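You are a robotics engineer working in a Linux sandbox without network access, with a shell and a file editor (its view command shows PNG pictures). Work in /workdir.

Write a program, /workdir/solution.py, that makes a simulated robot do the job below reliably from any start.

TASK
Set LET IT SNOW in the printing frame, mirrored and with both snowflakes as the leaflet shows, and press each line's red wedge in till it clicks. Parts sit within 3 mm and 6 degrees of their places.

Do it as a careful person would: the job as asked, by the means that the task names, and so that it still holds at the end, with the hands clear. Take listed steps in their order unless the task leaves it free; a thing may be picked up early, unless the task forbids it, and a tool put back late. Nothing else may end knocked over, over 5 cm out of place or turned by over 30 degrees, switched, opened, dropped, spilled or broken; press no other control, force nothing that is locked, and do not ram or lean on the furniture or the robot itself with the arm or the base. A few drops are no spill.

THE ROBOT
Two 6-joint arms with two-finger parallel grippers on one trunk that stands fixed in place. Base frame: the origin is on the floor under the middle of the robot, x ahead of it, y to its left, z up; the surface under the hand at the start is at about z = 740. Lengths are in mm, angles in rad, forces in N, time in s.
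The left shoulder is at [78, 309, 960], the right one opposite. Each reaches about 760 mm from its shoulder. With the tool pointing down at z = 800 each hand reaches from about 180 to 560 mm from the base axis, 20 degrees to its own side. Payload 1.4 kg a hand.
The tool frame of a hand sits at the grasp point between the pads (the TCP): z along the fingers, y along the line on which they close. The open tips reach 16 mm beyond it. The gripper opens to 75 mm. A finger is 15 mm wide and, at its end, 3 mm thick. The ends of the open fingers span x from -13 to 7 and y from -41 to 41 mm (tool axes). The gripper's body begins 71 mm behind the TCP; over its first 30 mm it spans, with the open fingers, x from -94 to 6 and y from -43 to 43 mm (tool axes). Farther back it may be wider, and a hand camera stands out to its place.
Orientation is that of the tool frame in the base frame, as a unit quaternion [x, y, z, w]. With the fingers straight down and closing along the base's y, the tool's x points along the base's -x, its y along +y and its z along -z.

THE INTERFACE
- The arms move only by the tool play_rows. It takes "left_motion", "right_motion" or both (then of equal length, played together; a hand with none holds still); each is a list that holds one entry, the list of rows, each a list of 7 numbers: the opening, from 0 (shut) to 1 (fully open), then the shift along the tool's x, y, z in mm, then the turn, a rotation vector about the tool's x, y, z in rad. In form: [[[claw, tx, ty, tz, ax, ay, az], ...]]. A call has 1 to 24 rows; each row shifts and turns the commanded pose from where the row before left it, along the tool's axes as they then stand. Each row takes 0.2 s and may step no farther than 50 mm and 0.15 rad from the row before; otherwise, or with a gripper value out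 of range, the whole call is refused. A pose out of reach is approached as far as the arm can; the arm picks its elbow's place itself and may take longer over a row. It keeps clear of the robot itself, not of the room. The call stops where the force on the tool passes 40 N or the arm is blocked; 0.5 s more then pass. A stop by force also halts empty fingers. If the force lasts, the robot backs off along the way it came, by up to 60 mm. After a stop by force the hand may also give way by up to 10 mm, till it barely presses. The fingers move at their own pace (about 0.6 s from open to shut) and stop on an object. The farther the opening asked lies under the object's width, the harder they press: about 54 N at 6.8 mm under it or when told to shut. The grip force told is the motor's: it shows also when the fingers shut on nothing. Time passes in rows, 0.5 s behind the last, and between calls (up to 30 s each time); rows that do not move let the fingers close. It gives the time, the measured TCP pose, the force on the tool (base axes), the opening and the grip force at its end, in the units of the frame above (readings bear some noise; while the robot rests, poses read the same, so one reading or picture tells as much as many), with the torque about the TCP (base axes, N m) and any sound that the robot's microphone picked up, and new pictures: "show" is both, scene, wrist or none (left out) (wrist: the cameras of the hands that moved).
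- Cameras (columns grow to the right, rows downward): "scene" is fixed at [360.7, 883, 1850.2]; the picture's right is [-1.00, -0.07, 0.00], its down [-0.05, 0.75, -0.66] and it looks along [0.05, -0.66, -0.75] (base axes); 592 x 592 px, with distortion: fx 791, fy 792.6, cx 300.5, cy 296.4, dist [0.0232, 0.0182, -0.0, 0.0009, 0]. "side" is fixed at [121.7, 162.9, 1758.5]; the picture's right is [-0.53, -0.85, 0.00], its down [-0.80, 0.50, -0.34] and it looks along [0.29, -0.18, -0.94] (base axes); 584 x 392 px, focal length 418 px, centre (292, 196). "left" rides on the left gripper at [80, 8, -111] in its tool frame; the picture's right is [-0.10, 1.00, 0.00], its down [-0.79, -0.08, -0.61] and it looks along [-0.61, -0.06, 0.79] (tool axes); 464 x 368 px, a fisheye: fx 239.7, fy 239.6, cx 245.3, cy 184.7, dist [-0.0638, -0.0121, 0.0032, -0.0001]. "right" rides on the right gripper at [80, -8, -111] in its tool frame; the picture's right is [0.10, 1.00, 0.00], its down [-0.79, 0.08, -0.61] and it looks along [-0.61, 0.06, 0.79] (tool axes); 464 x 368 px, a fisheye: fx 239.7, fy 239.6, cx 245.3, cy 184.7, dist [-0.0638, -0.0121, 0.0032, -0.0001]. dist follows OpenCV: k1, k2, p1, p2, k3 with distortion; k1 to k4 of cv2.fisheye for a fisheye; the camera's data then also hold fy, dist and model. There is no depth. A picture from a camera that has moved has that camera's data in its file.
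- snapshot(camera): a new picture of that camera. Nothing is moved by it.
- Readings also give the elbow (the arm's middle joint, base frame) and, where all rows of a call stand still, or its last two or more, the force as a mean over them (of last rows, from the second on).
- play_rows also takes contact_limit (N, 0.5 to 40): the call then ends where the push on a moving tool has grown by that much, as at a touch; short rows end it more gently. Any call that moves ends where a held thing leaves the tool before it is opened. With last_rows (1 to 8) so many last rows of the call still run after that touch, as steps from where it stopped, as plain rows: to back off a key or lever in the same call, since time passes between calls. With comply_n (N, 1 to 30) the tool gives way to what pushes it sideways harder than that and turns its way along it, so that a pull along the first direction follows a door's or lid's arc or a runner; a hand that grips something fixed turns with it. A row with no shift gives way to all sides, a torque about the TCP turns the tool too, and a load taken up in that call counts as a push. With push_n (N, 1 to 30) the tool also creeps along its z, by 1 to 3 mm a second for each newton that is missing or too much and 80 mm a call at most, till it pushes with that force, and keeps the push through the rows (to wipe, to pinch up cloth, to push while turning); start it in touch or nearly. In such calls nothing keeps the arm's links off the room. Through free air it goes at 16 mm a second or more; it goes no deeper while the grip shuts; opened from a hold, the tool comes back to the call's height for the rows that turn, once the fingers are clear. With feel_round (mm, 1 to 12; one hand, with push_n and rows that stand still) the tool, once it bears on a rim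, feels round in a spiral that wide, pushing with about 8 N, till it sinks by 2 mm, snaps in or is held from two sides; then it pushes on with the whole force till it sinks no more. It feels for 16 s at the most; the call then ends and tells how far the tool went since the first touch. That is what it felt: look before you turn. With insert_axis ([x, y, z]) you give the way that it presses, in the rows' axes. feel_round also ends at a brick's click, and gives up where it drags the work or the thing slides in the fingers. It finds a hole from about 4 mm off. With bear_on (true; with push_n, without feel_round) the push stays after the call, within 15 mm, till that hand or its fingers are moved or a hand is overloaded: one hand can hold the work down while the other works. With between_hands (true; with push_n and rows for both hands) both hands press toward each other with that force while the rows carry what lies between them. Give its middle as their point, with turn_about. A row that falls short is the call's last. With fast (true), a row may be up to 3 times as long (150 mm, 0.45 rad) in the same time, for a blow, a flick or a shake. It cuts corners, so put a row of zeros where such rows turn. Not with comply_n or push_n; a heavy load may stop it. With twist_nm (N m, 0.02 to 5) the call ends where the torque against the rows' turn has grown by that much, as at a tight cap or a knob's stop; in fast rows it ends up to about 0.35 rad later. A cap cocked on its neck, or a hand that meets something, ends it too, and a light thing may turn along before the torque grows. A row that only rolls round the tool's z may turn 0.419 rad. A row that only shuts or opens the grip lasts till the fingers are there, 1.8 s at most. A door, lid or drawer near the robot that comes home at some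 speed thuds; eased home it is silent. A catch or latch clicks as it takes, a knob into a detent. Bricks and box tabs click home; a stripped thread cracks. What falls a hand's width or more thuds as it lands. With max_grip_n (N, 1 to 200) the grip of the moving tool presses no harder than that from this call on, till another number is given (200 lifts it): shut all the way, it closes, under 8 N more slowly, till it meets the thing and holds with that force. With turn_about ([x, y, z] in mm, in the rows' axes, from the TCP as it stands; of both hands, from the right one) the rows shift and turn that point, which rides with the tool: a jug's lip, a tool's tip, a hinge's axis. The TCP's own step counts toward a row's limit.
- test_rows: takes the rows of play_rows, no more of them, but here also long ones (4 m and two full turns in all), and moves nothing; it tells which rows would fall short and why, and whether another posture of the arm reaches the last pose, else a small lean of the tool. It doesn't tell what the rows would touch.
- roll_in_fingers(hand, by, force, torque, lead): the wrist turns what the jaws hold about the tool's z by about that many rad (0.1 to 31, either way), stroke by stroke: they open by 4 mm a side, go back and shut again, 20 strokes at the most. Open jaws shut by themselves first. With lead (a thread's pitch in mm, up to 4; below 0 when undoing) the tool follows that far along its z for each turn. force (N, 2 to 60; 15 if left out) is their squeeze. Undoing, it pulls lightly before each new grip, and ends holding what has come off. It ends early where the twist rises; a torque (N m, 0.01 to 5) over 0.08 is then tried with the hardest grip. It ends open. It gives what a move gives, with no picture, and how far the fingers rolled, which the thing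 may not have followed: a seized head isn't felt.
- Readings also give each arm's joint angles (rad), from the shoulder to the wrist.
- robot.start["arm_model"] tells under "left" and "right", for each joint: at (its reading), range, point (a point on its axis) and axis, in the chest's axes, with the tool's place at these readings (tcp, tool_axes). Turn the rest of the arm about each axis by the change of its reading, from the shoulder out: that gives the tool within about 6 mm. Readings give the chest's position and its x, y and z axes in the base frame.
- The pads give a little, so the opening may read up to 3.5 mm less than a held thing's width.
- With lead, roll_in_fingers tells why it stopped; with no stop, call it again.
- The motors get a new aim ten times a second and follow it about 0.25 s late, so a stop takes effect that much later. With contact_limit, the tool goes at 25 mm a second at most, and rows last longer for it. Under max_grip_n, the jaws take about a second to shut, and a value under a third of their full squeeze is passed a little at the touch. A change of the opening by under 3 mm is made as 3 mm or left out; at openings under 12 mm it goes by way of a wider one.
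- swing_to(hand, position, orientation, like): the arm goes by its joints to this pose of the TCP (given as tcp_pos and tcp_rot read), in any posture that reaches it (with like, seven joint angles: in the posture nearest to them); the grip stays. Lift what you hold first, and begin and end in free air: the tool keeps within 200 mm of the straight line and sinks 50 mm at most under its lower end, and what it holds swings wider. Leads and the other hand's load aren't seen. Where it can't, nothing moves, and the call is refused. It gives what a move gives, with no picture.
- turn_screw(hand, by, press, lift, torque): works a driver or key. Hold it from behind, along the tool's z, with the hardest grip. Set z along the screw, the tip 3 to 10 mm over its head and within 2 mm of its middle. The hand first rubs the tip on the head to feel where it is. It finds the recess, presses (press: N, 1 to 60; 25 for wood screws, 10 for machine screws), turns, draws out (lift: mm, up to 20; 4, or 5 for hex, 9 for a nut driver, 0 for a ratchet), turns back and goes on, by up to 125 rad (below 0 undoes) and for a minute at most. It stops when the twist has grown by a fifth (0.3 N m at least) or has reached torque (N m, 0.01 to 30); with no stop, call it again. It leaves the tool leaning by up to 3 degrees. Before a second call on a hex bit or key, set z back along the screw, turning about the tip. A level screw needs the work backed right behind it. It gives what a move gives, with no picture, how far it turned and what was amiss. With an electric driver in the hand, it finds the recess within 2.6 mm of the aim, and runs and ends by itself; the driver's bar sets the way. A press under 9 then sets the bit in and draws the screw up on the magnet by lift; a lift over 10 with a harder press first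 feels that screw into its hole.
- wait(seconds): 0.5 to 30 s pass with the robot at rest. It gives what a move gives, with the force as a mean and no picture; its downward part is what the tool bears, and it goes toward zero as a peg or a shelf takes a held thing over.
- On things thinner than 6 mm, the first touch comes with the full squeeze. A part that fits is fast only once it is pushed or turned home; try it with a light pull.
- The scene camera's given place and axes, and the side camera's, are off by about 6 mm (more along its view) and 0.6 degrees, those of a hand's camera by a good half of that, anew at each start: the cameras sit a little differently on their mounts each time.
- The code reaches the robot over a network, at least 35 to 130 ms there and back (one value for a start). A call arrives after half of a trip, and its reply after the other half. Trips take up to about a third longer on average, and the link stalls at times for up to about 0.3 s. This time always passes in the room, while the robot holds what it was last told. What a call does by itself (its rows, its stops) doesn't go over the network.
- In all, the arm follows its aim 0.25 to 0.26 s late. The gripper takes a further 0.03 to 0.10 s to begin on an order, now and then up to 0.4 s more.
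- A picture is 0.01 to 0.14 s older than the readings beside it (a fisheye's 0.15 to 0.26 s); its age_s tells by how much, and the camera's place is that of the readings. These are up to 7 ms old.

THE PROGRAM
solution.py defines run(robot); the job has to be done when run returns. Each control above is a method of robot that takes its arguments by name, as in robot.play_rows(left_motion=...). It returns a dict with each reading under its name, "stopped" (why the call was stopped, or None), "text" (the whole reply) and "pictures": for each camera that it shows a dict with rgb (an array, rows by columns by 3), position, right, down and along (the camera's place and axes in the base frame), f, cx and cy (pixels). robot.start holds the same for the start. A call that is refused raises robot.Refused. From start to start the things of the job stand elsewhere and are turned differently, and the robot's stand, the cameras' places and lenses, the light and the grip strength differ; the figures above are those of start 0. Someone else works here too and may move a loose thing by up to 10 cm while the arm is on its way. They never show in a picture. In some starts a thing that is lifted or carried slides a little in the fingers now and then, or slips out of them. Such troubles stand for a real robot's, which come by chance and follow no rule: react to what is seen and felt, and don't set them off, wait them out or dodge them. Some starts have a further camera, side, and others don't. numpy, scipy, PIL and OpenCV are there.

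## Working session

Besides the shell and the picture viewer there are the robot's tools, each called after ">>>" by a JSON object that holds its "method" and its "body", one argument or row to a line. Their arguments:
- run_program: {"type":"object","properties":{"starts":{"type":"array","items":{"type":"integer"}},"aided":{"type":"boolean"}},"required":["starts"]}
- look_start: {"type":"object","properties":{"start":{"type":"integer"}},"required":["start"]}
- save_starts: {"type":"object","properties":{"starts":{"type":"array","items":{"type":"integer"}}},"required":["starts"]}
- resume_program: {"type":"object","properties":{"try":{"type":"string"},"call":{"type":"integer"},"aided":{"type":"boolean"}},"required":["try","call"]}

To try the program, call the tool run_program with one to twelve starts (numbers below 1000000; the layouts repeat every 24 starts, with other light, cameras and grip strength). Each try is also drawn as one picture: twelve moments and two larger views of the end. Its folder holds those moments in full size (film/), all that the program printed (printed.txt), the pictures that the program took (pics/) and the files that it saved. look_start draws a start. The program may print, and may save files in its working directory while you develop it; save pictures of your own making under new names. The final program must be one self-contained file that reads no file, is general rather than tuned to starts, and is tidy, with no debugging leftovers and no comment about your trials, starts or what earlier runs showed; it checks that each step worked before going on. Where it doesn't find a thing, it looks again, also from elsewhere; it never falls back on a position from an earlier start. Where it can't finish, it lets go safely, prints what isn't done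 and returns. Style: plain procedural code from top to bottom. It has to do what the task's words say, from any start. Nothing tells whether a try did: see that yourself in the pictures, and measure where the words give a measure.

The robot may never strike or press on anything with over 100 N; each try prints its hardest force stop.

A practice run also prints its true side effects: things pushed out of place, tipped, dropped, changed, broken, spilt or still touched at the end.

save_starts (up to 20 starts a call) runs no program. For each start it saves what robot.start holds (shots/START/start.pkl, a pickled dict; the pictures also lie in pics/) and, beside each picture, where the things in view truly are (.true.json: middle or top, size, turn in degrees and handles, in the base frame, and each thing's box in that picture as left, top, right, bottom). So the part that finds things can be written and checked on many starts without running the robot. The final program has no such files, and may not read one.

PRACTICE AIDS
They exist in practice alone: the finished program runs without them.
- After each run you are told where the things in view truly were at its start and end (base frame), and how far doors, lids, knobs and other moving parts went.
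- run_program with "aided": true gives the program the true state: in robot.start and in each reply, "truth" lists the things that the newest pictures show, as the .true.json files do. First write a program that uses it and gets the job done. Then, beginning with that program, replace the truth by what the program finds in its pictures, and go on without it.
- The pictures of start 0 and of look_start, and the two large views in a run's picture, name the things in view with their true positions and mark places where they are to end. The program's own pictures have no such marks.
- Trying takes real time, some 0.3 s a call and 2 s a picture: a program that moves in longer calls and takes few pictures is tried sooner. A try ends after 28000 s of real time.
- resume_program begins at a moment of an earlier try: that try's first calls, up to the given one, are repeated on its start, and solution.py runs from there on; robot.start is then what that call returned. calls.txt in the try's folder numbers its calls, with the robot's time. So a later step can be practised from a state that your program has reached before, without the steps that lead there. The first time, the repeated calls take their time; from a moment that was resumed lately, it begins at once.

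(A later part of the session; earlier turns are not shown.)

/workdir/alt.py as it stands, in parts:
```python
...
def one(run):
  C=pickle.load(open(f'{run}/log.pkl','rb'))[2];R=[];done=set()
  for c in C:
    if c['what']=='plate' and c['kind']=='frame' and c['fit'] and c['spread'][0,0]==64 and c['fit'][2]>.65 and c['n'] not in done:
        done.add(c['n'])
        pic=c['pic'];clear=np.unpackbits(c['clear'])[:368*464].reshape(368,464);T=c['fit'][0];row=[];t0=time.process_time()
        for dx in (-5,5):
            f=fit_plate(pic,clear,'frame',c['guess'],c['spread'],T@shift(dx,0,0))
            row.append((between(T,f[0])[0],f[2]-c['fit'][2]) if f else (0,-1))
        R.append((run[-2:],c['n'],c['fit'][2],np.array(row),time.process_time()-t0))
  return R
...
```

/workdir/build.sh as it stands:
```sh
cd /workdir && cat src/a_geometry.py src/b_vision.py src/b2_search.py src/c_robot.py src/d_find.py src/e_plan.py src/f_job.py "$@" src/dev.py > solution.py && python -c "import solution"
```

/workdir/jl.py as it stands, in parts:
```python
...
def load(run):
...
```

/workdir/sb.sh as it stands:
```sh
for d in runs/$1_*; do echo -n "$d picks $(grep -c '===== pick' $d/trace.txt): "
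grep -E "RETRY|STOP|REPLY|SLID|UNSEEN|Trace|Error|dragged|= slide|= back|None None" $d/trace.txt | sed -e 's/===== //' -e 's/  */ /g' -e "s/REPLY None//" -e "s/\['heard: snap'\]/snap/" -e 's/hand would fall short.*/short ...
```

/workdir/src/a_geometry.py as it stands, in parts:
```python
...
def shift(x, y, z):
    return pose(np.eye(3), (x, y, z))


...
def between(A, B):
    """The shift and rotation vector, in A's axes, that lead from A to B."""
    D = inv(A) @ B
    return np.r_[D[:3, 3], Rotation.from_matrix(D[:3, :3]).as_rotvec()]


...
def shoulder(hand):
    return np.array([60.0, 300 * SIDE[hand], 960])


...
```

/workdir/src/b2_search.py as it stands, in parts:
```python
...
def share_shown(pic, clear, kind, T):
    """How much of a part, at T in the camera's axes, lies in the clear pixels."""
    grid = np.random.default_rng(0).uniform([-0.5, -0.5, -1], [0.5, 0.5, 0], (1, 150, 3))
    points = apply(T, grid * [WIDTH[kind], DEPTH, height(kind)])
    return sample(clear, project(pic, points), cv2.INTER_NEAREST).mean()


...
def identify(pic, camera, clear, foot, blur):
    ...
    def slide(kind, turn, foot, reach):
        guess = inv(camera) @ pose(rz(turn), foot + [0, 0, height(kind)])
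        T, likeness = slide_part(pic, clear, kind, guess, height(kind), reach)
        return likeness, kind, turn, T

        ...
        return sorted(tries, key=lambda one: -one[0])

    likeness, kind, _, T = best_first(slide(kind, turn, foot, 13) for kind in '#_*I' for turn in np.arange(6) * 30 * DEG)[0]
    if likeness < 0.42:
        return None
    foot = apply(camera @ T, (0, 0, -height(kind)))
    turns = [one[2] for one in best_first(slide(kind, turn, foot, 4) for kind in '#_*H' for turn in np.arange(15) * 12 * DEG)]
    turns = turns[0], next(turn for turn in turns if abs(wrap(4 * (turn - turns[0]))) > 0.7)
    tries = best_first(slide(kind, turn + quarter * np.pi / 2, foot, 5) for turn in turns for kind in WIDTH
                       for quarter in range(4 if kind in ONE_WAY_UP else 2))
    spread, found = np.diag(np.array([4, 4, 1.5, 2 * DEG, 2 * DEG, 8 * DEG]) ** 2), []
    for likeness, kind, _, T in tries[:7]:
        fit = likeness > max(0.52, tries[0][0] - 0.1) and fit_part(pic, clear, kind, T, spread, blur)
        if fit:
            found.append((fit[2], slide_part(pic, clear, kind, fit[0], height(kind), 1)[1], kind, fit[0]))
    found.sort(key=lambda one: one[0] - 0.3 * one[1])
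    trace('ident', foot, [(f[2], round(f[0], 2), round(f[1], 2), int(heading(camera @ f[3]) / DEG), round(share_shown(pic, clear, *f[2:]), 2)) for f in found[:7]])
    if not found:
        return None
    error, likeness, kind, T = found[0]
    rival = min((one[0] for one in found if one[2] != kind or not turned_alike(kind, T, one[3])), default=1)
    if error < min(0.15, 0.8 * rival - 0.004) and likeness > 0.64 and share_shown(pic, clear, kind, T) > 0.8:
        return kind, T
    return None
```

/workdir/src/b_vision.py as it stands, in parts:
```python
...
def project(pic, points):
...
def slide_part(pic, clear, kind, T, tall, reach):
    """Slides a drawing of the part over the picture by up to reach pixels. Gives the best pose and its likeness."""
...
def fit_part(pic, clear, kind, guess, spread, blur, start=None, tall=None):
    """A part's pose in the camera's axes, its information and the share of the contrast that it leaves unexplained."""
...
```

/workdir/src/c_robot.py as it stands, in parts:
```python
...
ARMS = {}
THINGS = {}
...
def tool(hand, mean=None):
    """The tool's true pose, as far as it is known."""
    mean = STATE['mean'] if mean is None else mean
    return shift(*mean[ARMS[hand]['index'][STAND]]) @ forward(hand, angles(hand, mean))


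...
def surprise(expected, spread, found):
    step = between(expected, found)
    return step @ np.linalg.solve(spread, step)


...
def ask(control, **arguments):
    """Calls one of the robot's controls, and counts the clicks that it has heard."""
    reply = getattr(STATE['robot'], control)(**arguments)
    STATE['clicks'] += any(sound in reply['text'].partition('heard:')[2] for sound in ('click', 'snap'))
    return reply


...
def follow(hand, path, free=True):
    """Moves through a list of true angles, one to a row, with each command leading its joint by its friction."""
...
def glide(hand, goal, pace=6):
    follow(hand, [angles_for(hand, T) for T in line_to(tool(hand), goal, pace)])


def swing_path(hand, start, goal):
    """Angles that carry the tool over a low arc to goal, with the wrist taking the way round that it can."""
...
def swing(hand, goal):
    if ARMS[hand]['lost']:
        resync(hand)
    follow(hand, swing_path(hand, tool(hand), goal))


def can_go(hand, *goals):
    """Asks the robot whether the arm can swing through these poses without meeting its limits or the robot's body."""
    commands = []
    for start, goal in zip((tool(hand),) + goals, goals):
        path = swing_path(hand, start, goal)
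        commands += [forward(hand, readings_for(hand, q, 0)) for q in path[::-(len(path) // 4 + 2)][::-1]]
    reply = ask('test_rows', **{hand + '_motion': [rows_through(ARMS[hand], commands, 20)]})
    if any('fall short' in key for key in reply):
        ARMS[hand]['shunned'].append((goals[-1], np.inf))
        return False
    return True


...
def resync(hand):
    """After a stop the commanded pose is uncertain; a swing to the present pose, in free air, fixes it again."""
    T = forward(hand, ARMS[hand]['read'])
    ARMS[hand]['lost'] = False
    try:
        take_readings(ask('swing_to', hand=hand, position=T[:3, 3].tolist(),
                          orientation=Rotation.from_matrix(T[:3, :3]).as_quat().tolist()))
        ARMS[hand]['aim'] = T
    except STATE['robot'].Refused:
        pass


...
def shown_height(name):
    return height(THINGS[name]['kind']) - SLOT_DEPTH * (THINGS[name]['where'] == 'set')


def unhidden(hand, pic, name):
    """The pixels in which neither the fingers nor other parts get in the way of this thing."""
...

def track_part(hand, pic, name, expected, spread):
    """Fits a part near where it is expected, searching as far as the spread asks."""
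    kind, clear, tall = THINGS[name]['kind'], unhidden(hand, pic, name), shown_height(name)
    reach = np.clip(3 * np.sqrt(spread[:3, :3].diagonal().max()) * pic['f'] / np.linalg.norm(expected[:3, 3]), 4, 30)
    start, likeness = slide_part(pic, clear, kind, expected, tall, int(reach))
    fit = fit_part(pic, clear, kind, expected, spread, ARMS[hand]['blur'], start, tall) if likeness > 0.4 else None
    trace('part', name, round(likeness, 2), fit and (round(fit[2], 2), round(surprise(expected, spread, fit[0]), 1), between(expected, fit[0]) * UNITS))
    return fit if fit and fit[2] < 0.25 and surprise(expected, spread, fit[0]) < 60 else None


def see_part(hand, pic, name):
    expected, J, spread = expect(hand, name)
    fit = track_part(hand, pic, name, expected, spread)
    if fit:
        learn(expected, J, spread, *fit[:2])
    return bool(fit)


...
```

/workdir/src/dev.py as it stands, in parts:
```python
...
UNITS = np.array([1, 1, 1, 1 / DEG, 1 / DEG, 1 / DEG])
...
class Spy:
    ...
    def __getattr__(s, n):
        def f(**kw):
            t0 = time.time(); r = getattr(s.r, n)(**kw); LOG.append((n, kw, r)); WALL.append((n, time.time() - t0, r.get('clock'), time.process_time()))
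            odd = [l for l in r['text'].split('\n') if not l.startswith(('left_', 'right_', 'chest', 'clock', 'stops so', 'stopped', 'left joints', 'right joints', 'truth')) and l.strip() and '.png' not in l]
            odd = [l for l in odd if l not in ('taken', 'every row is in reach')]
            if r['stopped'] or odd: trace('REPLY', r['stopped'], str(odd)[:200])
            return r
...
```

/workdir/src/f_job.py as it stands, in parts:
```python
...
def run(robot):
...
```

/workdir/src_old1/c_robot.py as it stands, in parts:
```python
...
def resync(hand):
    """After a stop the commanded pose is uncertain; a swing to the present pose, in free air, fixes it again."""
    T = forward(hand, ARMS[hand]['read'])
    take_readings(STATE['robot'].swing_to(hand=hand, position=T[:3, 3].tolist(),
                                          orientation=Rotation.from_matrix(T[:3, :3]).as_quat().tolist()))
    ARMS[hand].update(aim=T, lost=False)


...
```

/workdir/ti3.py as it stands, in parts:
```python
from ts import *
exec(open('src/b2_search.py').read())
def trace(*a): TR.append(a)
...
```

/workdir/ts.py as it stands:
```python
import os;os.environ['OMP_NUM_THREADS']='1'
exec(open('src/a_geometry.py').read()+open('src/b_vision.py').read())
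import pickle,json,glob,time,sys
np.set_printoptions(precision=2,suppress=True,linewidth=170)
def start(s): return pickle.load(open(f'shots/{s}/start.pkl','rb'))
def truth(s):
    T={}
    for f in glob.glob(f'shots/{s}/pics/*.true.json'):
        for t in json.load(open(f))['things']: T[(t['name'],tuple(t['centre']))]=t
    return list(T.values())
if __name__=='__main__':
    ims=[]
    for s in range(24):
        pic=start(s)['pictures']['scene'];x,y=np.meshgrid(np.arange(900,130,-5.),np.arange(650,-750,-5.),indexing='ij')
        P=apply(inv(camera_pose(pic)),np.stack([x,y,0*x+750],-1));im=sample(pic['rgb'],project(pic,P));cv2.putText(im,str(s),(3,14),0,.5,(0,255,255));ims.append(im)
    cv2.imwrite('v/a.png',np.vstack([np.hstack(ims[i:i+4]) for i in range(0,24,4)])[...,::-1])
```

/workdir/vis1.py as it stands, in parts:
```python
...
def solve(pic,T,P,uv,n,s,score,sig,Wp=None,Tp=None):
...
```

View /workdir/v/b.png

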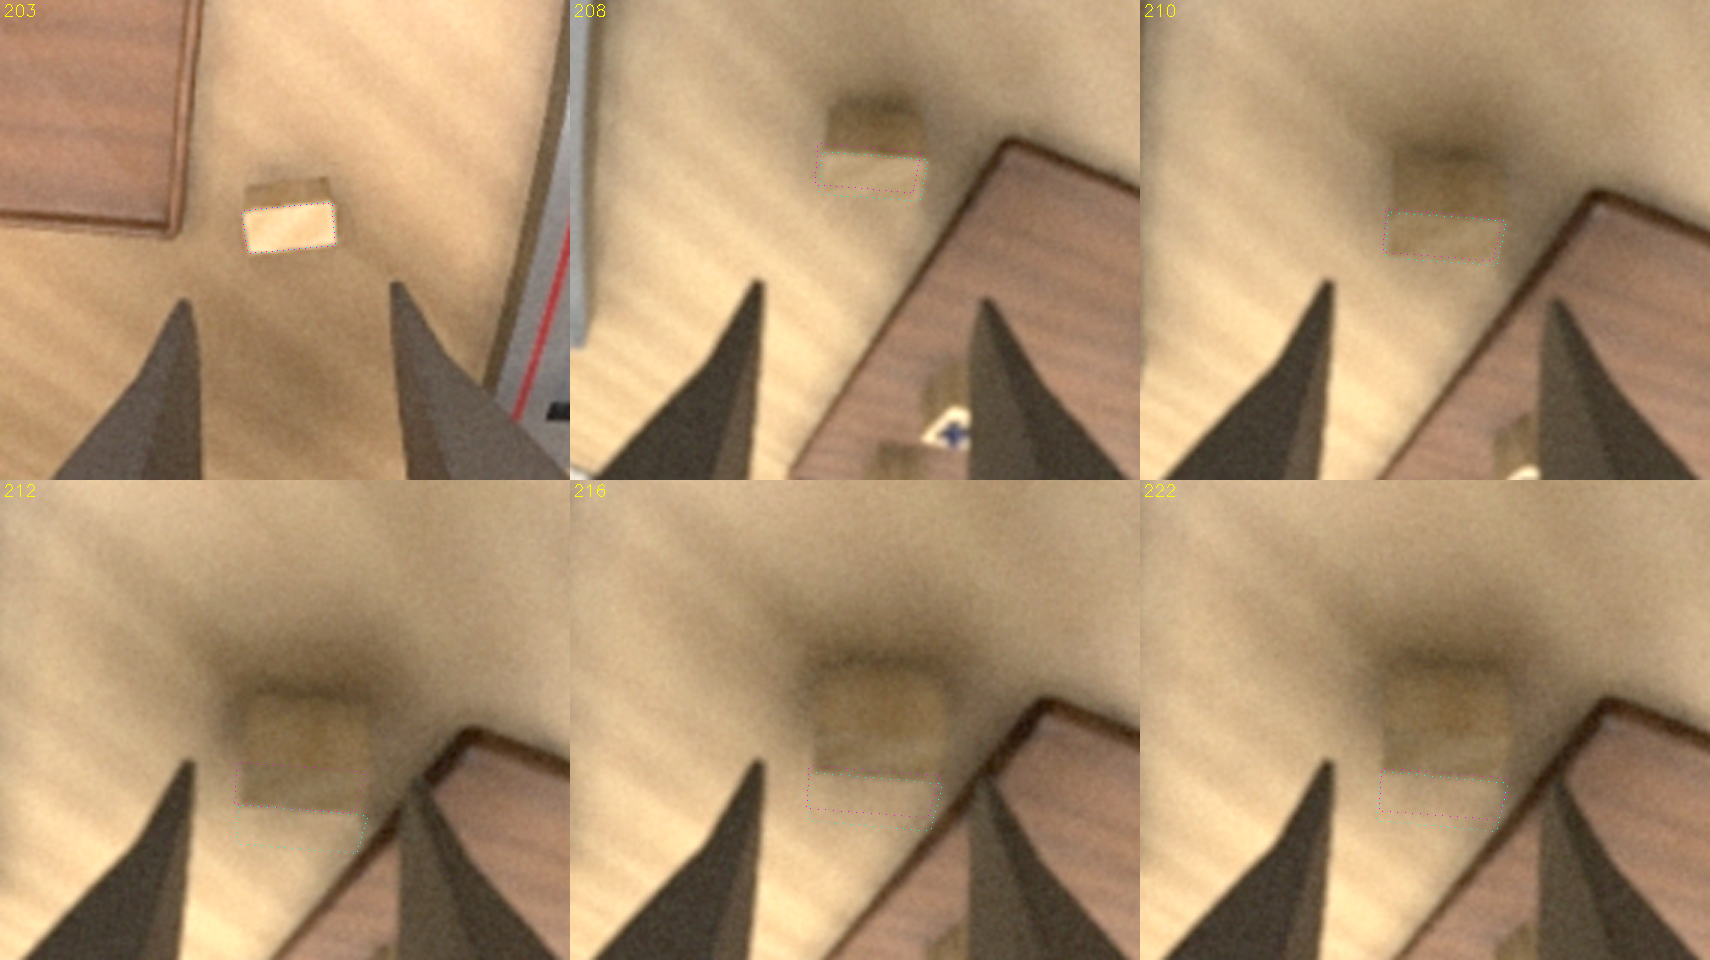

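```bash
cd /workdir && sed -i "s/'stopped', 'left joints'/'stopped', 'head pan', 'left joints'/" src/dev.py; grep -E "HAVE|=====" runs/018_start43/trace.txt | head -22 | cut -c1-80 | tr '\n' ';'; echo; grep -E "ident.*\[\('T'" runs/018_start43/trace.txt | head -12 | cut -c1-200; echo; grep -E "HAVE|=====" runs/018_start47/trace.txt | head -22 | cut -c1-80 | tr '\n' ';'; echo; grep -E "ident.*\[\('T'" runs/018_start47/trace.txt | head -12 | cut -c1-200;
```

```text
[54] HAVE frame [395.85 -53.5  757.  ] -176;[54] HAVE tray 1 [ 428.84 -265.7   749.  ] 77;[54] HAVE T2 [ 365.41 -249.63  764.5 ] -100;[54] HAVE T3 [ 353.21 -303.93  764.5 ] -102;[54] HAVE O4 [ 377.65 -195.3   764.5 ] 75;[54] HAVE *5 [ 427.57 -263.63  764.5 ] 79;[54] HAVE S6 [ 489.73 -277.71  764.5 ] -104;[54] HAVE L7 [ 439.65 -209.4   764.5 ] -105;[54] HAVE H8 [ 501.63 -223.37  764.5 ] 77;[54] HAVE #9 [ 477.77 -332.21  763.5 ] 76;[54] HAVE tray 2 [361.66 163.52 749.  ] 88;[54] HAVE #11 [301.97 165.07 763.5 ] 88;[54] HAVE N12 [367.39 218.41 764.5 ] 85;[54] HAVE _13 [300.1  109.98 763.5 ] 90;[54] HAVE W14 [428.53 160.7  764.5 ] -1;[54] HAVE *15 [363.25 107.59 764.5 ] 86;[54] HAVE E16 [365.34 162.86 764.5 ] 86;[54] HAVE I17 [430.78 216.16 764.5 ] 0;[54] HAVE A18 [426.28 105.69 764.5 ] -90;[54] ===== pick L L7 right 0.3;[83] ===== pick E E16 left 0.9;[110] ===== pick T T2 right 0.3;
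[29] ident [ 367.25 -248.27  744.03] [('T', 0.02, 0.83, -101, (1.0))]
[29] ident [ 353.04 -303.48  744.03] [('T', 0.02, 0.82, -102, (1.0))]
[115] ident [ 366.38 -250.33  743.66] [('T', 0.03, 0.85, -101, (1.0)), ('T', 0.03, 0.85, -101, (1.0))]
[228] ident [ 353.68 -305.08  744.05] [('T', 0.02, 0.82, -102, (1.0))]
[258] ident [ 353.22 -305.22  743.58] [('T', 0.02, 0.79, -102, (1.0)), ('T', 0.02, 0.79, -102, (1.0)), ('L', 0.07, 0.71, 76, (1.0)), ('T', 0.11, 0.69, 75, (1.0)), ('H', 0.14, 0.63, 167, (1.0))]

[56] HAVE frame [364.74 -57.32 757.  ] 177;[56] HAVE tray 1 [420.54 165.56 749.  ] 103;[56] HAVE #2 [358.1  150.05 763.5 ] 103;[56] HAVE N3 [407.09 218.86 764.5 ] 100;[56] HAVE W4 [481.67 179.41 764.5 ] 14;[56] HAVE _5 [370.91  96.5  763.5 ] 106;[56] HAVE I6 [469.19 233.69 764.5 ] -163;[56] HAVE E7 [419.76 164.72 764.5 ] 101;[56] HAVE *8 [432.51 110.8  764.5 ] 101;[56] HAVE A9 [494.19 125.48 764.5 ] -75;[56] HAVE tray 2 [ 422.15 -336.26  749.  ] 72;[56] HAVE T11 [ 364.01 -315.21  764.5 ] -105;[56] HAVE *12 [ 424.62 -334.72  764.5 ] 74;[56] HAVE O13 [ 380.96 -262.15  764.5 ] 71;[56] HAVE L14 [ 441.52 -281.72  764.5 ] -110;[56] HAVE T15 [ 347.08 -368.39  764.5 ] -107;[56] HAVE S16 [ 485.14 -354.16  764.5 ] -110;[56] HAVE H17 [ 501.88 -301.11  764.5 ] 71;[56] HAVE #18 [ 468.64 -407.37  763.5 ] 71;[56] ===== pick L L14 right 0.3;[82] ===== pick E E7 left 0.6;[107] ===== pick T T11 right 0.3;
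[40] ident [ 364.68 -324.9   743.95] [('T', 0.02, 0.82, -106, (1.0)), ('T', 0.02, 0.82, -106, (1.0))]
[40] ident [ 346.77 -377.96  743.77] [('T', 0.04, 0.83, -108, (1.0))]
[112] ident [ 364.36 -315.35  743.64] [('T', 0.03, 0.84, -106, (1.0)), ('T', 0.03, 0.84, -106, (1.0)), ('L', 0.13, 0.7, 73, (1.0))]
[232] ident [ 346.98 -368.75  744.26] [('T', 0.03, 0.82, -107, (1.0))]
[253] ident [ 348.21 -368.18  743.57] [('T', 0.02, 0.81, -108, (1.0)), ('T', 0.02, 0.81, -108, (1.0)), ('L', 0.05, 0.76, 73, (1.0)), ('L', 0.06, 0.77, 74, (1.0)), ('T', 0.11, 0.7, 70, (1.0)), ('H', 0.
```

```bash
cd /workdir && awk -F'[][]' '$2>=276 && $2<=420' runs/018_start37/trace.txt | grep -v "plate frame\| part \|ident" | sed -e 's/REPLY None//' -e 's/right hand//' -e 's/approached as far as the arm can//' | cut -c1-190 | head -70
```

```text
[279] ===== pick T T13 right 3.4
[280]  [" would fall short: row 4, 5, 6 (row 4: the arm would meet the robot's body; short by 22.0 mm and 0.175 rad; no clear posture reaches the last pose from here; it does with the tool t
[280] ===== pick T T13 right 3.4
[281]  [" would fall short: row 4, 5, 6 (row 4: the arm would meet the robot's body; short by 25.0 mm and 0.227 rad; no clear posture reaches the last pose from here; it does with the tool t
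[281] ===== pick T T13 right 3.6
[282]  [" would fall short: row 4, 5, 6 (row 4: the arm would meet the robot's body; short by 20.0 mm and 0.157 rad; no clear posture reaches the last pose from here; it does with the tool t
[282] ===== pick T T13 right 4.1
[283]  [" would fall short: row 4, 5, 6 (row 4: the arm would meet the robot's body; short by 13.0 mm and 0.105 rad; no clear posture reaches the last pose from here; it does with the tool t
[283] ===== pick T T13 right 4.4
[288]  [" out of reach, : row 3 (row 3: the arm would meet the robot's body; short by 5.0 mm and 0.0 rad)"]
[288] STOP out of reach
[291] ===== pick T T13 right 5.2
[293]  [" out of reach, : row 2 (row 2: the arm would meet the robot's body; short by 4.0 mm and 0.087 rad)"]
[293] STOP out of reach
[295]  [" out of reach, : row 3 (row 3: the arm would meet the robot's body; short by 8.0 mm and 0.017 rad)"]
[295] ===== pick T T13 right 5.5
[300] pick off [  0.49  -3.54 -23.62  -0.34   0.11   0.25]
[307]  [" out of reach, : row 1 (row 1: the arm would meet the robot's body; short by 9.0 mm and 0.035 rad)"]
[307] STOP out of reach
[308]  [" out of reach, : row 8 (row 8: the arm would meet the robot's body; short by 8.0 mm and 0.017 rad)"]
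[309]  [" out of reach, : row 3 (row 3: the arm would meet the robot's body; short by 6.0 mm and 0.0 rad)"]
[309] ===== pick T T13 right 6.2
[311]  [" out of reach, : row 1 (row 1: the arm would meet the robot's body; short by 4.0 mm and 0.087 rad)"]
[311] STOP out of reach
[314] ===== pick T T13 right 6.5
[318]  [" out of reach, : row 1 (row 1: the arm would meet the robot's body; short by 10.0 mm and 0.017 rad)"]
[318] STOP out of reach
[319]  [" out of reach, : row 3 (row 3: the arm would meet the robot's body; short by 5.0 mm and 0.0 rad)"]
[321] ===== pick T T13 right 6.6
[322]  [" would fall short: row 2, 3, 4 (row 2: the arm would meet the robot's body; short by 5.0 mm and 0.052 rad; no clear posture reaches the last pose from here; it does with the tool tu
[322] ===== pick T T13 right 6.7
[324]  [" out of reach, : row 2 (row 2: the arm would meet the robot's body; short by 6.0 mm and 0.105 rad)"]
[324] STOP out of reach
[326]  [" out of reach, : row 3 (row 3: the arm would meet the robot's body; short by 7.0 mm and 0.017 rad)"]
[326] ===== pick T T13 right 7.2
[328]  [" out of reach, : row 1 (row 1: the arm would meet the robot's body; short by 3.0 mm and 0.087 rad)"]
[328] STOP out of reach
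[329]  [" out of reach, : row 1 (row 1: the arm would meet the robot's body; short by 12.0 mm and 0.017 rad)"]
[330]  [" out of reach, : row 1 (row 1: the arm would meet the robot's body; short by 10.0 mm and 0.017 rad)"]
[330] ===== pick T T13 right 7.5
[335] pick off [ -2.52   3.74 -22.23   0.01   0.59   0.24]
[338] pick off [-0.26 -0.37 -0.18 -0.78  0.18  0.24]
[339] width 23.1 [ 0.24 -0.   -0.18 -0.   -0.18 -0.  ]
[340] --- deliver 1.0 -1
[344] insert T over -2.3 entry -7.3 tilt -12 [ 0.14  0.96  1.02  1.36 -0.12 -0.06]
[344] held T13 0.05 0.05 0.1
[344] find frame [(0.85)] ((4.7), ([ 1.66,  0.62, -0.2 ,  0.06,  0.05, -0.01]))
[358] held T13 0.04 0.04 0.0
[358] edge [-14.84   7.95  19.54] [ 7.82  1.24 -0.52] F [-2.6  -0.12 -0.2 ]
[369] held T13 0.04 0.04 -0.1
[369] edge [-15.07   8.08  19.23] [ 7.73  1.29 -0.43] F [-1.67 -0.31 -0.7 ]
[380] held T13 0.04 0.04 -0.0
[380] edge [-7.55  8.64 15.33] [ 7.9   0.1  -0.73] F [-1.87 -0.33  0.2 ]
[391] held T13 0.04 0.04 -0.1
[391] edge [-13.28  10.3   18.28] [ 7.94  0.46 -0.99] F [ 1.49 -0.62 -0.3 ]
[391] RETRY
[396] find frame [(0.91)] ((1.5), ([ 0.67, -0.25, -0.64, -0.02, -0.29, -0.07]))
[396] --- deliver 1.1 1
[399] insert T over -2.3 entry -7.2 tilt -12 [0.05 0.97 1.02 1.36 0.13 0.09]
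[399] held T13 0.07 0.07 0.4
[399] find frame [(0.9)] ((2.3), ([ 0.96, -1.88, -0.41, -0.13, -0.05,  0.14]))
[409] held T13 0.09 0.09 0.3
[409] edge [-7.74  4.35 15.54] [8.39 0.41 0.29] F [-0.31 -0.06 -1.1 ]
[410] edge [-14.64   2.23   8.38] [8.25 1.23 0.14] F [-1.76  1.22  0.1 ]
[412] edge [-13.74   0.36   0.59] [ 1.67  1.4  -0.89] F [0.46 1.25 1.6 ]
[413] edge [1.7  0.49 8.23] [ 1.41 -0.46 -1.09] F [ 2.31  0.72 -0.2 ]
[417] ===== pick # #15 right 0.0
```

```bash
cd /workdir && grep -E " T3 |=====|deliver" runs/018_start43/trace.txt | awk -F'[][]' '$2<=200' | cut -c1-160; grep -E " T15 |=====|deliver" runs/018_start47/trace.txt | awk -F'[][]' '$2<=200'| cut -c1-160; python - <<'E'
import pickle
s,L,C=pickle.load(open('runs/018_start37/log.pkl','rb'))
for i,(n,k,r) in enumerate(L):
    if n=='swing_to': print(i+1,r['text'][:100])
print([l for l in L[287][2]['text'].split('\n') if 'reach' in l]);print([l for l in L[279][2]['text'].split('\n') if 'short' in l])
E
```

```text
[29] part T3 0.82 (0.02, (1.4), ([-0.03, -0.05,  2.02,  0.93, -1.99,  0.17]))
[32] part T3 0.76 (0.02, (1.9), ([ 0.35,  0.22,  3.2 , -1.5 ,  0.69, -0.52]))
[35] part T3 0.83 (0.03, (1.3), ([-0.52,  0.13,  1.69, -0.78, -1.85,  0.12]))
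[54] HAVE T3 [ 353.21 -303.93  764.5 ] -102
[54] ===== pick L L7 right 0.3
[68] --- deliver 0.0 1
[83] ===== pick E E16 left 0.9
[94] --- deliver 0.4 -1
[110] ===== pick T T2 right 0.3
[122] --- deliver 0.0 1
[137] ===== pick _ _13 right 0.5
[151] --- deliver 0.2 1
[166] ===== pick I I17 left 2.2
[176] --- deliver 1.1 -1
[193] ===== pick T T3 right 0.3
[198] ===== pick T None None inf
[198] ===== pick T None None inf
[40] part T15 0.82 (0.04, (1.4), ([-0.05, -0.04,  2.32,  0.46, -2.11, -0.03]))
[43] part T15 0.74 (0.03, (1.8), ([ 0.13, -0.04,  3.99,  0.82,  1.14, -0.07]))
[46] part T15 0.82 (0.03, (1.5), ([-0.26, -0.11,  1.3 , -0.05, -1.98, -0.06]))
[56] HAVE T15 [ 347.08 -368.39  764.5 ] -107
[56] ===== pick L L14 right 0.3
[67] --- deliver 0.0 1
[82] ===== pick E E7 left 0.6
[92] --- deliver 0.2 -1
[107] ===== pick T T11 right 0.3
[118] --- deliver 0.0 1
[134] ===== pick _ _5 left 1.0
[145] --- deliver 0.5 -1
[160] ===== pick I I6 left 1.2
[169] --- deliver 0.9 -1
[186] ===== pick T T15 right 0.3
[191] ===== pick T None None inf
[191] ===== pick T None None inf
290 clock: 502.1
left_tcp_pos: [289.8, 387.0, 904.2]
left_tcp_rot: [-0.168, 0.986, -0.002, -0.019]
left_
313 clock: 529.0
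left_tcp_pos: [289.8, 387.0, 904.2]
left_tcp_rot: [-0.168, 0.986, -0.002, -0.018]
left_
320 clock: 536.4
left_tcp_pos: [289.8, 387.0, 904.2]
left_tcp_rot: [-0.168, 0.986, -0.002, -0.018]
left_
["right hand out of reach, approached as far as the arm can: row 3 (row 3: the arm would meet the robot's body; short by 5.0 mm and 0.0 rad)"]
["right hand would fall short: row 4, 5, 6 (row 4: the arm would meet the robot's body; short by 22.0 mm and 0.175 rad; no clear posture reaches the last pose from here; it does with the tool turned by [0.209, 0.14, 0.0] rad about the base axes)"]
```

```bash
cd /workdir && awk -F'[][]' '$2>=193 && $2<=198' runs/018_start43/trace.txt | cut -c1-330;  awk -F'[][]' '$2>=186 && $2<=191' runs/018_start47/trace.txt | cut -c1-330; python ov.py 018_start43 3 2 near 198 258; cp v/a.png v/b.png; python ov.py 018_start47 3 2 near 191 253; python -c "
import cv2,numpy as np
cv2.imwrite('v/a.png',np.vstack([cv2.imread('v/b.png'),cv2.imread('v/a.png')]))"
```

```text
[193] plate frame ((0.87), (0.4), ([ 0.61,  0.46, -0.05, -0.02, -0.06, -0.11]))
[193] part I17 0.74 (0.08, (6.5), ([ 0.78,  0.09,  0.27, -0.61,  2.28, -0.62]))
[193] ===== pick T T3 right 0.3
[198] ident [ 352.12 -310.32  741.11] [('L', 0.11, 0.69, 77, (1.0)), ('L', 0.11, 0.69, 77, (1.0))]
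[198] part L19 0.71 (0.11, (6.9), ([-1.41, -0.12,  3.44, -2.6 , -4.31, -0.83]))
[198] ===== pick T None None inf
[198] hardship frame 0.1
[198] hardship tray 1 0.0
[198] hardship tray 2 0.0
[198] ===== pick T None None inf
[186] plate frame ((0.88), (0.1), ([ 0.29,  0.22,  0.02,  0.03, -0.06, -0.04]))
[186] part I6 0.74 (0.11, (1.5), ([ 0.11, -0.17,  0.45,  0.04, -0.1 ,  0.15]))
[186] ===== pick T T15 right 0.3
[191] ident [ 343.73 -374.25  740.6 ] [('L', 0.09, 0.7, 71, (1.0)), ('L', 0.08, 0.69, 71, (1.0))]
[191] part L19 0.71 (0.08, (2.5), ([-0.51, -0.06,  1.43,  0.31, -3.06, -0.24]))
[191] ===== pick T None None inf
[191] hardship frame 0.0
[191] hardship tray 1 0.0
[191] hardship tray 2 0.0
[191] ===== pick T None None inf
```

View /workdir/v/a.png

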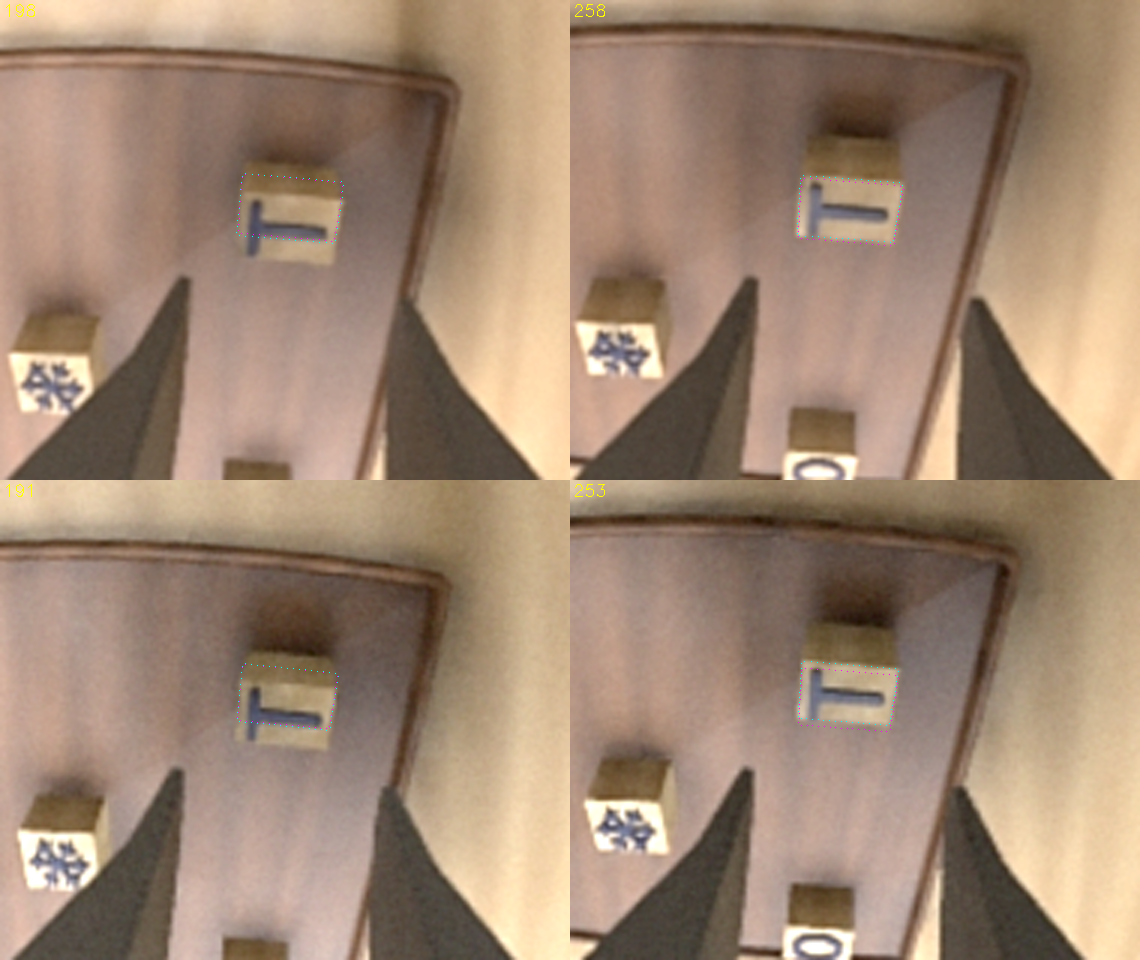

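```bash
cd /workdir && cat > tr2.py <<'E'
from ts import *
from multiprocessing import Pool
def sur(e,s,f): d=between(e,f);return d@np.linalg.solve(s,d)
def one(run):
  C=pickle.load(open(f'{run}/log.pkl','rb'))[2];R=[];N=0
  for c in C:
    if c['what'] in('loose','set'):
        pic=c['pic'];clear=np.unpackbits(c['clear'])[:368*464].reshape(368,464);e,s,k=c['guess'],c['spread'],c['kind'];N+=1
        reach=np.clip(3*np.sqrt(s[:3,:3].diagonal().max())*pic['f']/np.linalg.norm(e[:3,3]),4,30)
        st,lk=slide_part(pic,clear,k,e,c['tall'],int(reach));px=lambda T:project(pic,T[:3,3])
        B=c['fit']
        if B and np.linalg.norm(px(st)-px(e))<2.5: continue
        A=fit_part(pic,clear,k,e,s,c['blur'],None,c['tall'])
        la=A and slide_part(pic,clear,k,A[0],c['tall'],1)[1]
        if A and B and np.linalg.norm(px(A[0])-px(B[0]))<1.5: continue
        R.append((run[-9:].replace('start',''),c['n'],k,c['what'],int(reach),A and (A[2],la,sur(e,s,A[0]),np.linalg.norm(px(A[0])-px(e))),B and (B[2],lk,sur(e,s,B[0]),np.linalg.norm(px(B[0])-px(e)))))
  return R,N
if __name__=='__main__':
  with Pool(2) as p: o=p.map(one,sorted(glob.glob('runs/017*')+glob.glob('runs/018*')),1)
  R=sum([x[0] for x in o],[]);pickle.dump(R,open('tr2.pkl','wb'));print(len(R),sum(x[1] for x in o))
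  f=lambda A:f"r{A[0]:.3f} l{A[1]:.2f} s{A[2]:4.0f} d{A[3]:4.1f}" if A else 'none'
  for r in R:
    if r[5] and r[5][0]<.16 and r[5][1]>.35: print(*r[:5],'|',f(r[5]),'|',f(r[6]))
E
time python tr2.py
```

```text
69 3056
7_25 111 E loose 12 | r0.152 l0.80 s  10 d 1.7 | r0.061 l0.79 s   4 d 3.2
7_25 206 L set 8 | r0.073 l0.82 s   4 d 3.5 | r0.032 l0.83 s  10 d 5.1
7_25 402 _ loose 11 | r0.049 l0.42 s  31 d 1.5 | r0.067 l0.43 s   4 d 1.5
7_27 307 _ loose 30 | r0.072 l0.73 s  28 d 0.7 | none
7_28 196 _ set 11 | r0.066 l0.51 s   4 d 0.3 | r0.075 l0.63 s   3 d 4.0
7_34 328 L loose 30 | r0.075 l0.64 s   5 d 3.1 | r0.041 l0.64 s  34 d 5.0
7_35 90 # loose 28 | r0.049 l0.45 s  27 d 4.9 | r0.008 l0.84 s   1 d 5.9
7_40 216 I loose 14 | r0.105 l0.76 s   7 d 2.1 | r0.054 l0.77 s   2 d 3.3
7_40 488 # loose 14 | r0.071 l0.40 s   4 d 1.0 | r0.016 l0.85 s   2 d 4.2
8_24 60 L loose 16 | r0.063 l0.73 s   6 d 0.7 | r0.025 l0.78 s   3 d 3.0
8_25 204 _ set 12 | r0.045 l0.47 s   2 d 1.2 | r0.102 l0.58 s  34 d13.6
8_44 212 _ loose 10 | r0.054 l0.48 s   2 d 1.2 | r0.040 l0.57 s  33 d13.9
8_56 86 L loose 14 | r0.146 l0.58 s  28 d 1.4 | r0.049 l0.77 s   5 d 3.7
8_56 197 T loose 15 | r0.147 l0.67 s   9 d 1.3 | r0.043 l0.81 s   2 d 4.1
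real	0m20.816s
user	0m39.222s
sys	0m1.195s
```

```bash
cd /workdir && python - <<'E'
import glob,re
for run in sorted(glob.glob('runs/017*')+glob.glob('runs/018*')):
    out=[]
    for l in open(run+'/trace.txt'):
        m=re.match(r"\[(\d+)\] ident \[(.*?)\] \[(.*)\]",l)
        if m and m[3]:
            c=eval('['+m[3]+']');k,e,lk,h,sh=c[0]
            rival=min([x[1] for x in c if x[0]!=k or abs((x[3]-h+90)%180-90)>35]+[1])
            if e<min(.15,.8*rival-.004) and sh>.8 and (lk<=.64 or e>.07): out.append(f"{m[1]}:{k} r{e} l{lk} @{[int(float(v)) for v in m[2].split()[:2]]}")
    if out: print(run[7:],' | '.join(out))
E
python ov.py 017_start27 2 1 307; grep "^\[307\]" runs/017_start27/trace.txt | cut -c1-200
```

```text
7_start25 31:W r0.11 l0.81 @[623, 151] | 31:A r0.09 l0.8 @[629, 98] | 71:L r0.04 l0.5 @[538, -124] | 109:E r0.08 l0.77 @[570, 139] | 400:_ r0.04 l0.5 @[446, -166] | 409:_ r0.02 l0.58 @[443, -165] | 409:_ r0.03 l0.51 @[438, -53] | 409:L r0.07 l0.52 @[432, -55] | 409:_ r0.1 l0.51 @[374, -62] | 412:_ r0.03 l0.57 @[377, -50] | 412:L r0.13 l0.63 @[519, -127] | 412:I r0.08 l0.58 @[398, -104] | 412:I r0.09 l0.54 @[365, -137] | 456:_ r0.03 l0.57 @[418, -166] | 459:E r0.02 l0.61 @[361, -248] | 459:I r0.05 l0.57 @[397, -109] | 459:I r0.09 l0.43 @[363, -155] | 459:N r0.05 l0.51 @[448, -112] | 462:_ r0.1 l0.27 @[372, -100] | 473:_ r0.03 l0.57 @[418, -165] | 476:I r0.06 l0.55 @[397, -109] | 479:_ r0.06 l0.58 @[372, -87] | 490:_ r0.04 l0.55 @[418, -166] | 493:I r0.03 l0.6 @[361, -248] | 493:I r0.06 l0.56 @[397, -109] | 496:_ r0.05 l0.59 @[372, -81] | 518:_ r0.03 l0.62 @[418, -165] | 521:N r0.07 l0.52 @[461, -110] | 524:_ r0.05 l0.58 @[372, -91]
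7_start27 34:E r0.08 l0.79 @[382, 224] | 172:I r0.1 l0.79 @[450, 258] | 310:_ r0.08 l0.46 @[403, 397]
7_start28 29:N r0.1 l0.78 @[765, -112] | 39:* r0.08 l0.73 @[292, -508] | 45:_ r0.06 l0.57 @[304, -400] | 66:I r0.12 l0.66 @[787, -174] | 199:I r0.12 l0.81 @[605, -75] | 221:I r0.08 l0.81 @[452, -201] | 439:* r0.08 l0.78 @[292, -510]
7_start30 170:I r0.08 l0.78 @[518, 327] | 252:* r0.08 l0.79 @[462, -254]
7_start31 171:_ r0.02 l0.62 @[424, 242] | 197:I r0.08 l0.8 @[475, 404] | 330:N r0.11 l0.8 @[419, 377]
7_start33 188:I r0.11 l0.79 @[550, 401] | 206:_ r0.13 l0.47 @[609, 540] | 209:I r0.08 l0.78 @[550, 402] | 444:I r0.12 l0.65 @[650, 233] | 450:_ r0.06 l0.59 @[553, 513]
7_start34 162:I r0.11 l0.75 @[603, 313] | 317:N r0.08 l0.78 @[539, 321] | 521:I r0.11 l0.56 @[471, -57]
7_start35 29:N r0.11 l0.78 @[690, -53] | 32:I r0.12 l0.75 @[717, -108] | 75:E r0.09 l0.56 @[516, -58] | 209:I r0.11 l0.81 @[627, -136] | 313:* r0.09 l0.78 @[298, -438] | 429:_ r0.03 l0.52 @[437, -415]
7_start36 39:E r0.08 l0.77 @[454, 280] | 106:E r0.11 l0.8 @[461, 283] | 184:I r0.1 l0.78 @[532, 324] | 266:* r0.08 l0.83 @[451, 224] | 316:S r0.08 l0.82 @[381, -89] | 464:* r0.09 l0.77 @[462, -235]
7_start38 30:E r0.08 l0.74 @[434, 312] | 43:L r0.03 l0.54 @[301, -249] | 106:E r0.09 l0.8 @[438, 309] | 181:I r0.1 l0.78 @[503, 359] | 420:W r0.08 l0.84 @[500, 300]
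7_start39 207:I r0.1 l0.74 @[657, 311] | 355:N r0.08 l0.81 @[597, 334] | 411:W r0.08 l0.8 @[634, 259] | 422:E r0.03 l0.52 @[492, 147]
7_start40 47:_ r0.1 l0.56 @[425, -195] | 92:E r0.08 l0.81 @[440, 157]
8_start24 47:_ r0.07 l0.49 @[380, -143] | 181:I r0.09 l0.78 @[584, 331]
8_start25 31:* r0.08 l0.83 @[571, 89] | 31:W r0.11 l0.81 @[623, 151] | 31:A r0.09 l0.81 @[628, 97] | 37:L r0.05 l0.63 @[547, 51] | 41:S r0.08 l0.77 @[615, -343] | 108:E r0.09 l0.77 @[570, 139] | 207:I r0.14 l0.77 @[632, 195] | 421:W r0.09 l0.82 @[633, 138] | 447:* r0.08 l0.8 @[571, 80] | 470:* r0.1 l0.8 @[424, -170]
8_start37 29:N r0.09 l0.76 @[697, -114] | 32:I r0.1 l0.72 @[771, -138] | 96:E r0.07 l0.61 @[678, -294] | 233:I r0.08 l0.8 @[690, -252]
8_start41 29:S r0.05 l0.64 @[481, -267] | 35:_ r0.09 l0.58 @[356, -154] | 39:E r0.08 l0.78 @[372, 258] | 163:I r0.12 l0.8 @[439, 305] | 241:* r0.11 l0.79 @[418, -258] | 295:N r0.09 l0.83 @[374, 305] | 392:* r0.08 l0.84 @[367, 196]
8_start42 41:I r0.07 l0.55 @[358, -299] | 147:_ r0.01 l0.61 @[289, 144] | 172:I r0.09 l0.76 @[404, 266]
8_start43 39:E r0.11 l0.74 @[361, 163] | 59:L r0.08 l0.85 @[437, -211] | 170:I r0.08 l0.78 @[429, 216] | 198:L r0.11 l0.69 @[352, -310] | 234:_ r0.09 l0.56 @[372, -155] | 311:* r0.08 l0.81 @[427, -264]
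8_start44 187:_ r0.02 l0.59 @[377, 162] | 230:L r0.13 l0.59 @[476, 68] | 233:_ r0.02 l0.63 @[390, 88] | 236:_ r0.02 l0.62 @[391, 88]
8_start47 46:_ r0.08 l0.51 @[404, -236] | 163:I r0.1 l0.77 @[468, 234] | 191:L r0.09 l0.7 @[343, -374] | 222:* r0.08 l0.74 @[430, 112] | 238:_ r0.09 l0.51 @[402, -227] | 303:* r0.08 l0.77 @[425, -335]
8_start50 29:* r0.09 l0.73 @[449, -227] | 35:_ r0.11 l0.55 @[386, -126] | 164:I r0.09 l0.77 @[493, 322] | 242:* r0.11 l0.8 @[448, -225] | 325:O r0.09 l0.83 @[389, -166]
8_start53 34:I r0.1 l0.62 @[580, 246] | 194:I r0.08 l0.79 @[538, 358] | 280:I r0.07 l0.63 @[605, 271] | 420:I r0.05 l0.53 @[432, 84]
8_start56 41:S r0.08 l0.73 @[637, -317] | 73:L r0.02 l0.54 @[501, -71] | 250:I r0.08 l0.76 @[578, 307] | 489:W r0.08 l0.82 @[598, 252]
[307] find tray 1 [(0.92)] ((4.1), ([-0.29, -6.88, -2.78,  0.71, -0.52, -0.19]))
[307] plate tray 1 ((0.92), (4.0), ([-0.26, -6.85, -2.81,  0.67, -0.49, -0.2 ]))
[307] part #2 0.84 (0.02, (2.0), ([-1.24,  1.33,  2.83, -0.41,  0.49, -0.21]))
[307] part W5 0.84 (0.04, (0.4), ([-0.42,  0.02, -0.05,  0.38,  0.43,  0.05]))
[307] part *6 0.81 (0.06, (2.5), ([ 0.15, -0.1 , -0.61, -1.87,  1.28,  0.17]))
[307] part A7 0.85 (0.04, (0.5), ([-0.23, -0.19,  0.39, -0.34, -0.97,  0.19]))
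[307] part N19 0.8 (0.05, (0.8), ([-0.44,  0.17,  2.67,  1.01, -0.52,  0.1 ]))
[307] ident [386.95 393.81 742.93] [('_', 0.03, 0.76, 86, (0.95)), ('_', 0.03, 0.76, 86, (0.95)), ('N', 0.07, 0.6, 84, (0.95)), ('E', 0.07, 0.59, -94, (0.92)), ('N', 0.07, 0.6, 85, (0.96)), ('H', 0.07
[307] part _20 0.64 (0.03, (62.0), ([  6.71,  -1.71,  -6.25,  -4.34, -15.05,  -0.86]))
[307] ident [447.29 392.   741.88] [('_', 0.03, 0.72, 87, (0.78)), ('E', 0.09, 0.63, -92, (0.93)), ('N', 0.09, 0.62, 87, (0.84)), ('H', 0.1, 0.61, 87, (0.84)), ('H', 0.1, 0.62, 177, (0.65)), ('N', 0.1
[307] ident [299.65 315.34 748.41] []
[307] ident [349.47 120.38 745.35] []
[307] ident [478.08 388.86 742.57] [('E', 0.14, 0.55, -92, (1.0)), ('E', 0.14, 0.55, -93, (1.0)), ('_', 0.14, 0.55, 85, (1.0)), ('E', 0.14, 0.54, 86, (1.0)), ('I', 0.15, 0.55, 84, (1.0)), ('I', 0.15, 
[307] ident [391.05 304.31 746.8 ] []
[307] ident [276.68 248.93 743.99] []
```

View /workdir/v/a.png

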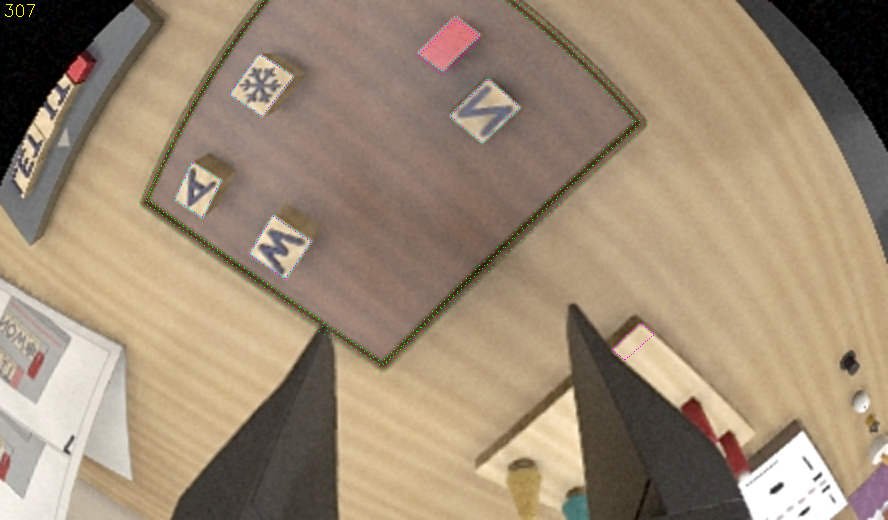

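```bash
cd /workdir && cat ti3.py; python - <<'E'
import re
def sub(f,a,b):
    s=open(f).read();assert s.count(a)==1,(f,a,s.count(a));open(f,'w').write(s.replace(a,b))
f='src/c_robot.py';s=open(f).read()
a=s.index('def track_part');b=s.index('def see_part')
s=s[:a]+'''def track_part(hand, pic, name, expected, spread):
    """Fits a part where it is expected, and where it looks most alike within the spread. Gives the likelier fit."""
    kind, clear, tall = THINGS[name]['kind'], unhidden(hand, pic, name), shown_height(name)
    reach = np.clip(3 * np.sqrt(spread[:3, :3].diagonal().max()) * pic['f'] / np.linalg.norm(expected[:3, 3]), 4, 30)
    alike, fits = slide_part(pic, clear, kind, expected, tall, int(reach))[0], []
    far = np.linalg.norm(project(pic, alike[:3, 3]) - project(pic, expected[:3, 3])) > 2.5
    for start in (alike, expected)[:1 + far]:
        fit = fit_part(pic, clear, kind, expected, spread, ARMS[hand]['blur'], start, tall)
        likeness = fit and slide_part(pic, clear, kind, fit[0], tall, 2)[1]
        trace('part', name, fit and (round(likeness, 2), round(fit[2], 2), round(surprise(expected, spread, fit[0]), 1), between(expected, fit[0]) * UNITS))
        if fit and fit[2] < 0.25 and likeness > 0.4 and surprise(expected, spread, fit[0]) < 50:
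            fits.append(fit)
    return min(fits, key=lambda fit: fit[2] * (30 + surprise(expected, spread, fit[0])), default=None)


'''+s[b:]
open(f,'w').write(s)
sub(f,'''    follow(hand, swing_path(hand, tool(hand), goal))
''','''    follow(hand, swing_path(hand, tool(hand), goal))
    if ARMS[hand]['lost']:
        resync(hand)
        glide(hand, goal)
''')
sub(f,'''    ARMS[hand]['lost'] = False
    try:''','''    try:''')
sub(f,"        ARMS[hand]['aim'] = T\n","        ARMS[hand].update(aim=T, lost=False)\n")
sub(f,'''    reply = ask('test_rows',''','''    inward = (shoulder(hand) - goals[-1][:3, 3]) * [1, 1, 0]
    commands.append(shift(*inward * 15 / np.linalg.norm(inward)) @ commands[-1])
    reply = ask('test_rows',''')
f='src/b2_search.py'
sub(f,"slide(kind, turn + quarter * np.pi / 2, foot, 5)","slide(kind, turn + quarter * np.pi / 2, foot, 10)")
sub(f,'''    if error < min(0.15, 0.8 * rival - 0.004) and likeness > 0.64 and share_shown(pic, clear, kind, T) > 0.8:
        return kind, T
    return None
''','''    sure = error < min(0.15, 0.8 * rival - 0.004) and likeness - error > (0.55 if kind == '_' else 0.62)
    return (kind, T) if sure and share_shown(pic, clear, kind, T) > 0.8 else None
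''')
E
```

```text
from ts import *
exec(open('src/b2_search.py').read())
def trace(*a): TR.append(a)
res=[]
for run in sys.argv[1:]:
    st,L,C=pickle.load(open(f'runs/{run}/log.pkl','rb'))
    C=[c for c in C if c['what']=='loose' and c['fit'] and c['fit'][2]<.25]
    for c in C[::3]:
        T=c['fit'][0];clear=np.unpackbits(c['clear'])[:368*464].reshape(368,464);TR=[]
        cam=inv(c['guess']);foot=apply(cam@T,(0,0,0))*[1,1,0]-[0,0,height(c['kind'])]
        cam=pose(rz(0.37))@cam;foot=rz(0.37)@foot
        f=identify(c['pic'],cam,clear,foot+[2,-2,0],c['blur'])
        d=np.linalg.norm(T[:3,3]);el=np.arcsin(inv(T)[2,3]/d)/DEG
        res.append((run,c['n'],c['kind'],d,el,f is not None,TR[0][2] if TR else []))
pickle.dump(res,open(f'v/ti3_{sys.argv[1]}.pkl','wb'))
```

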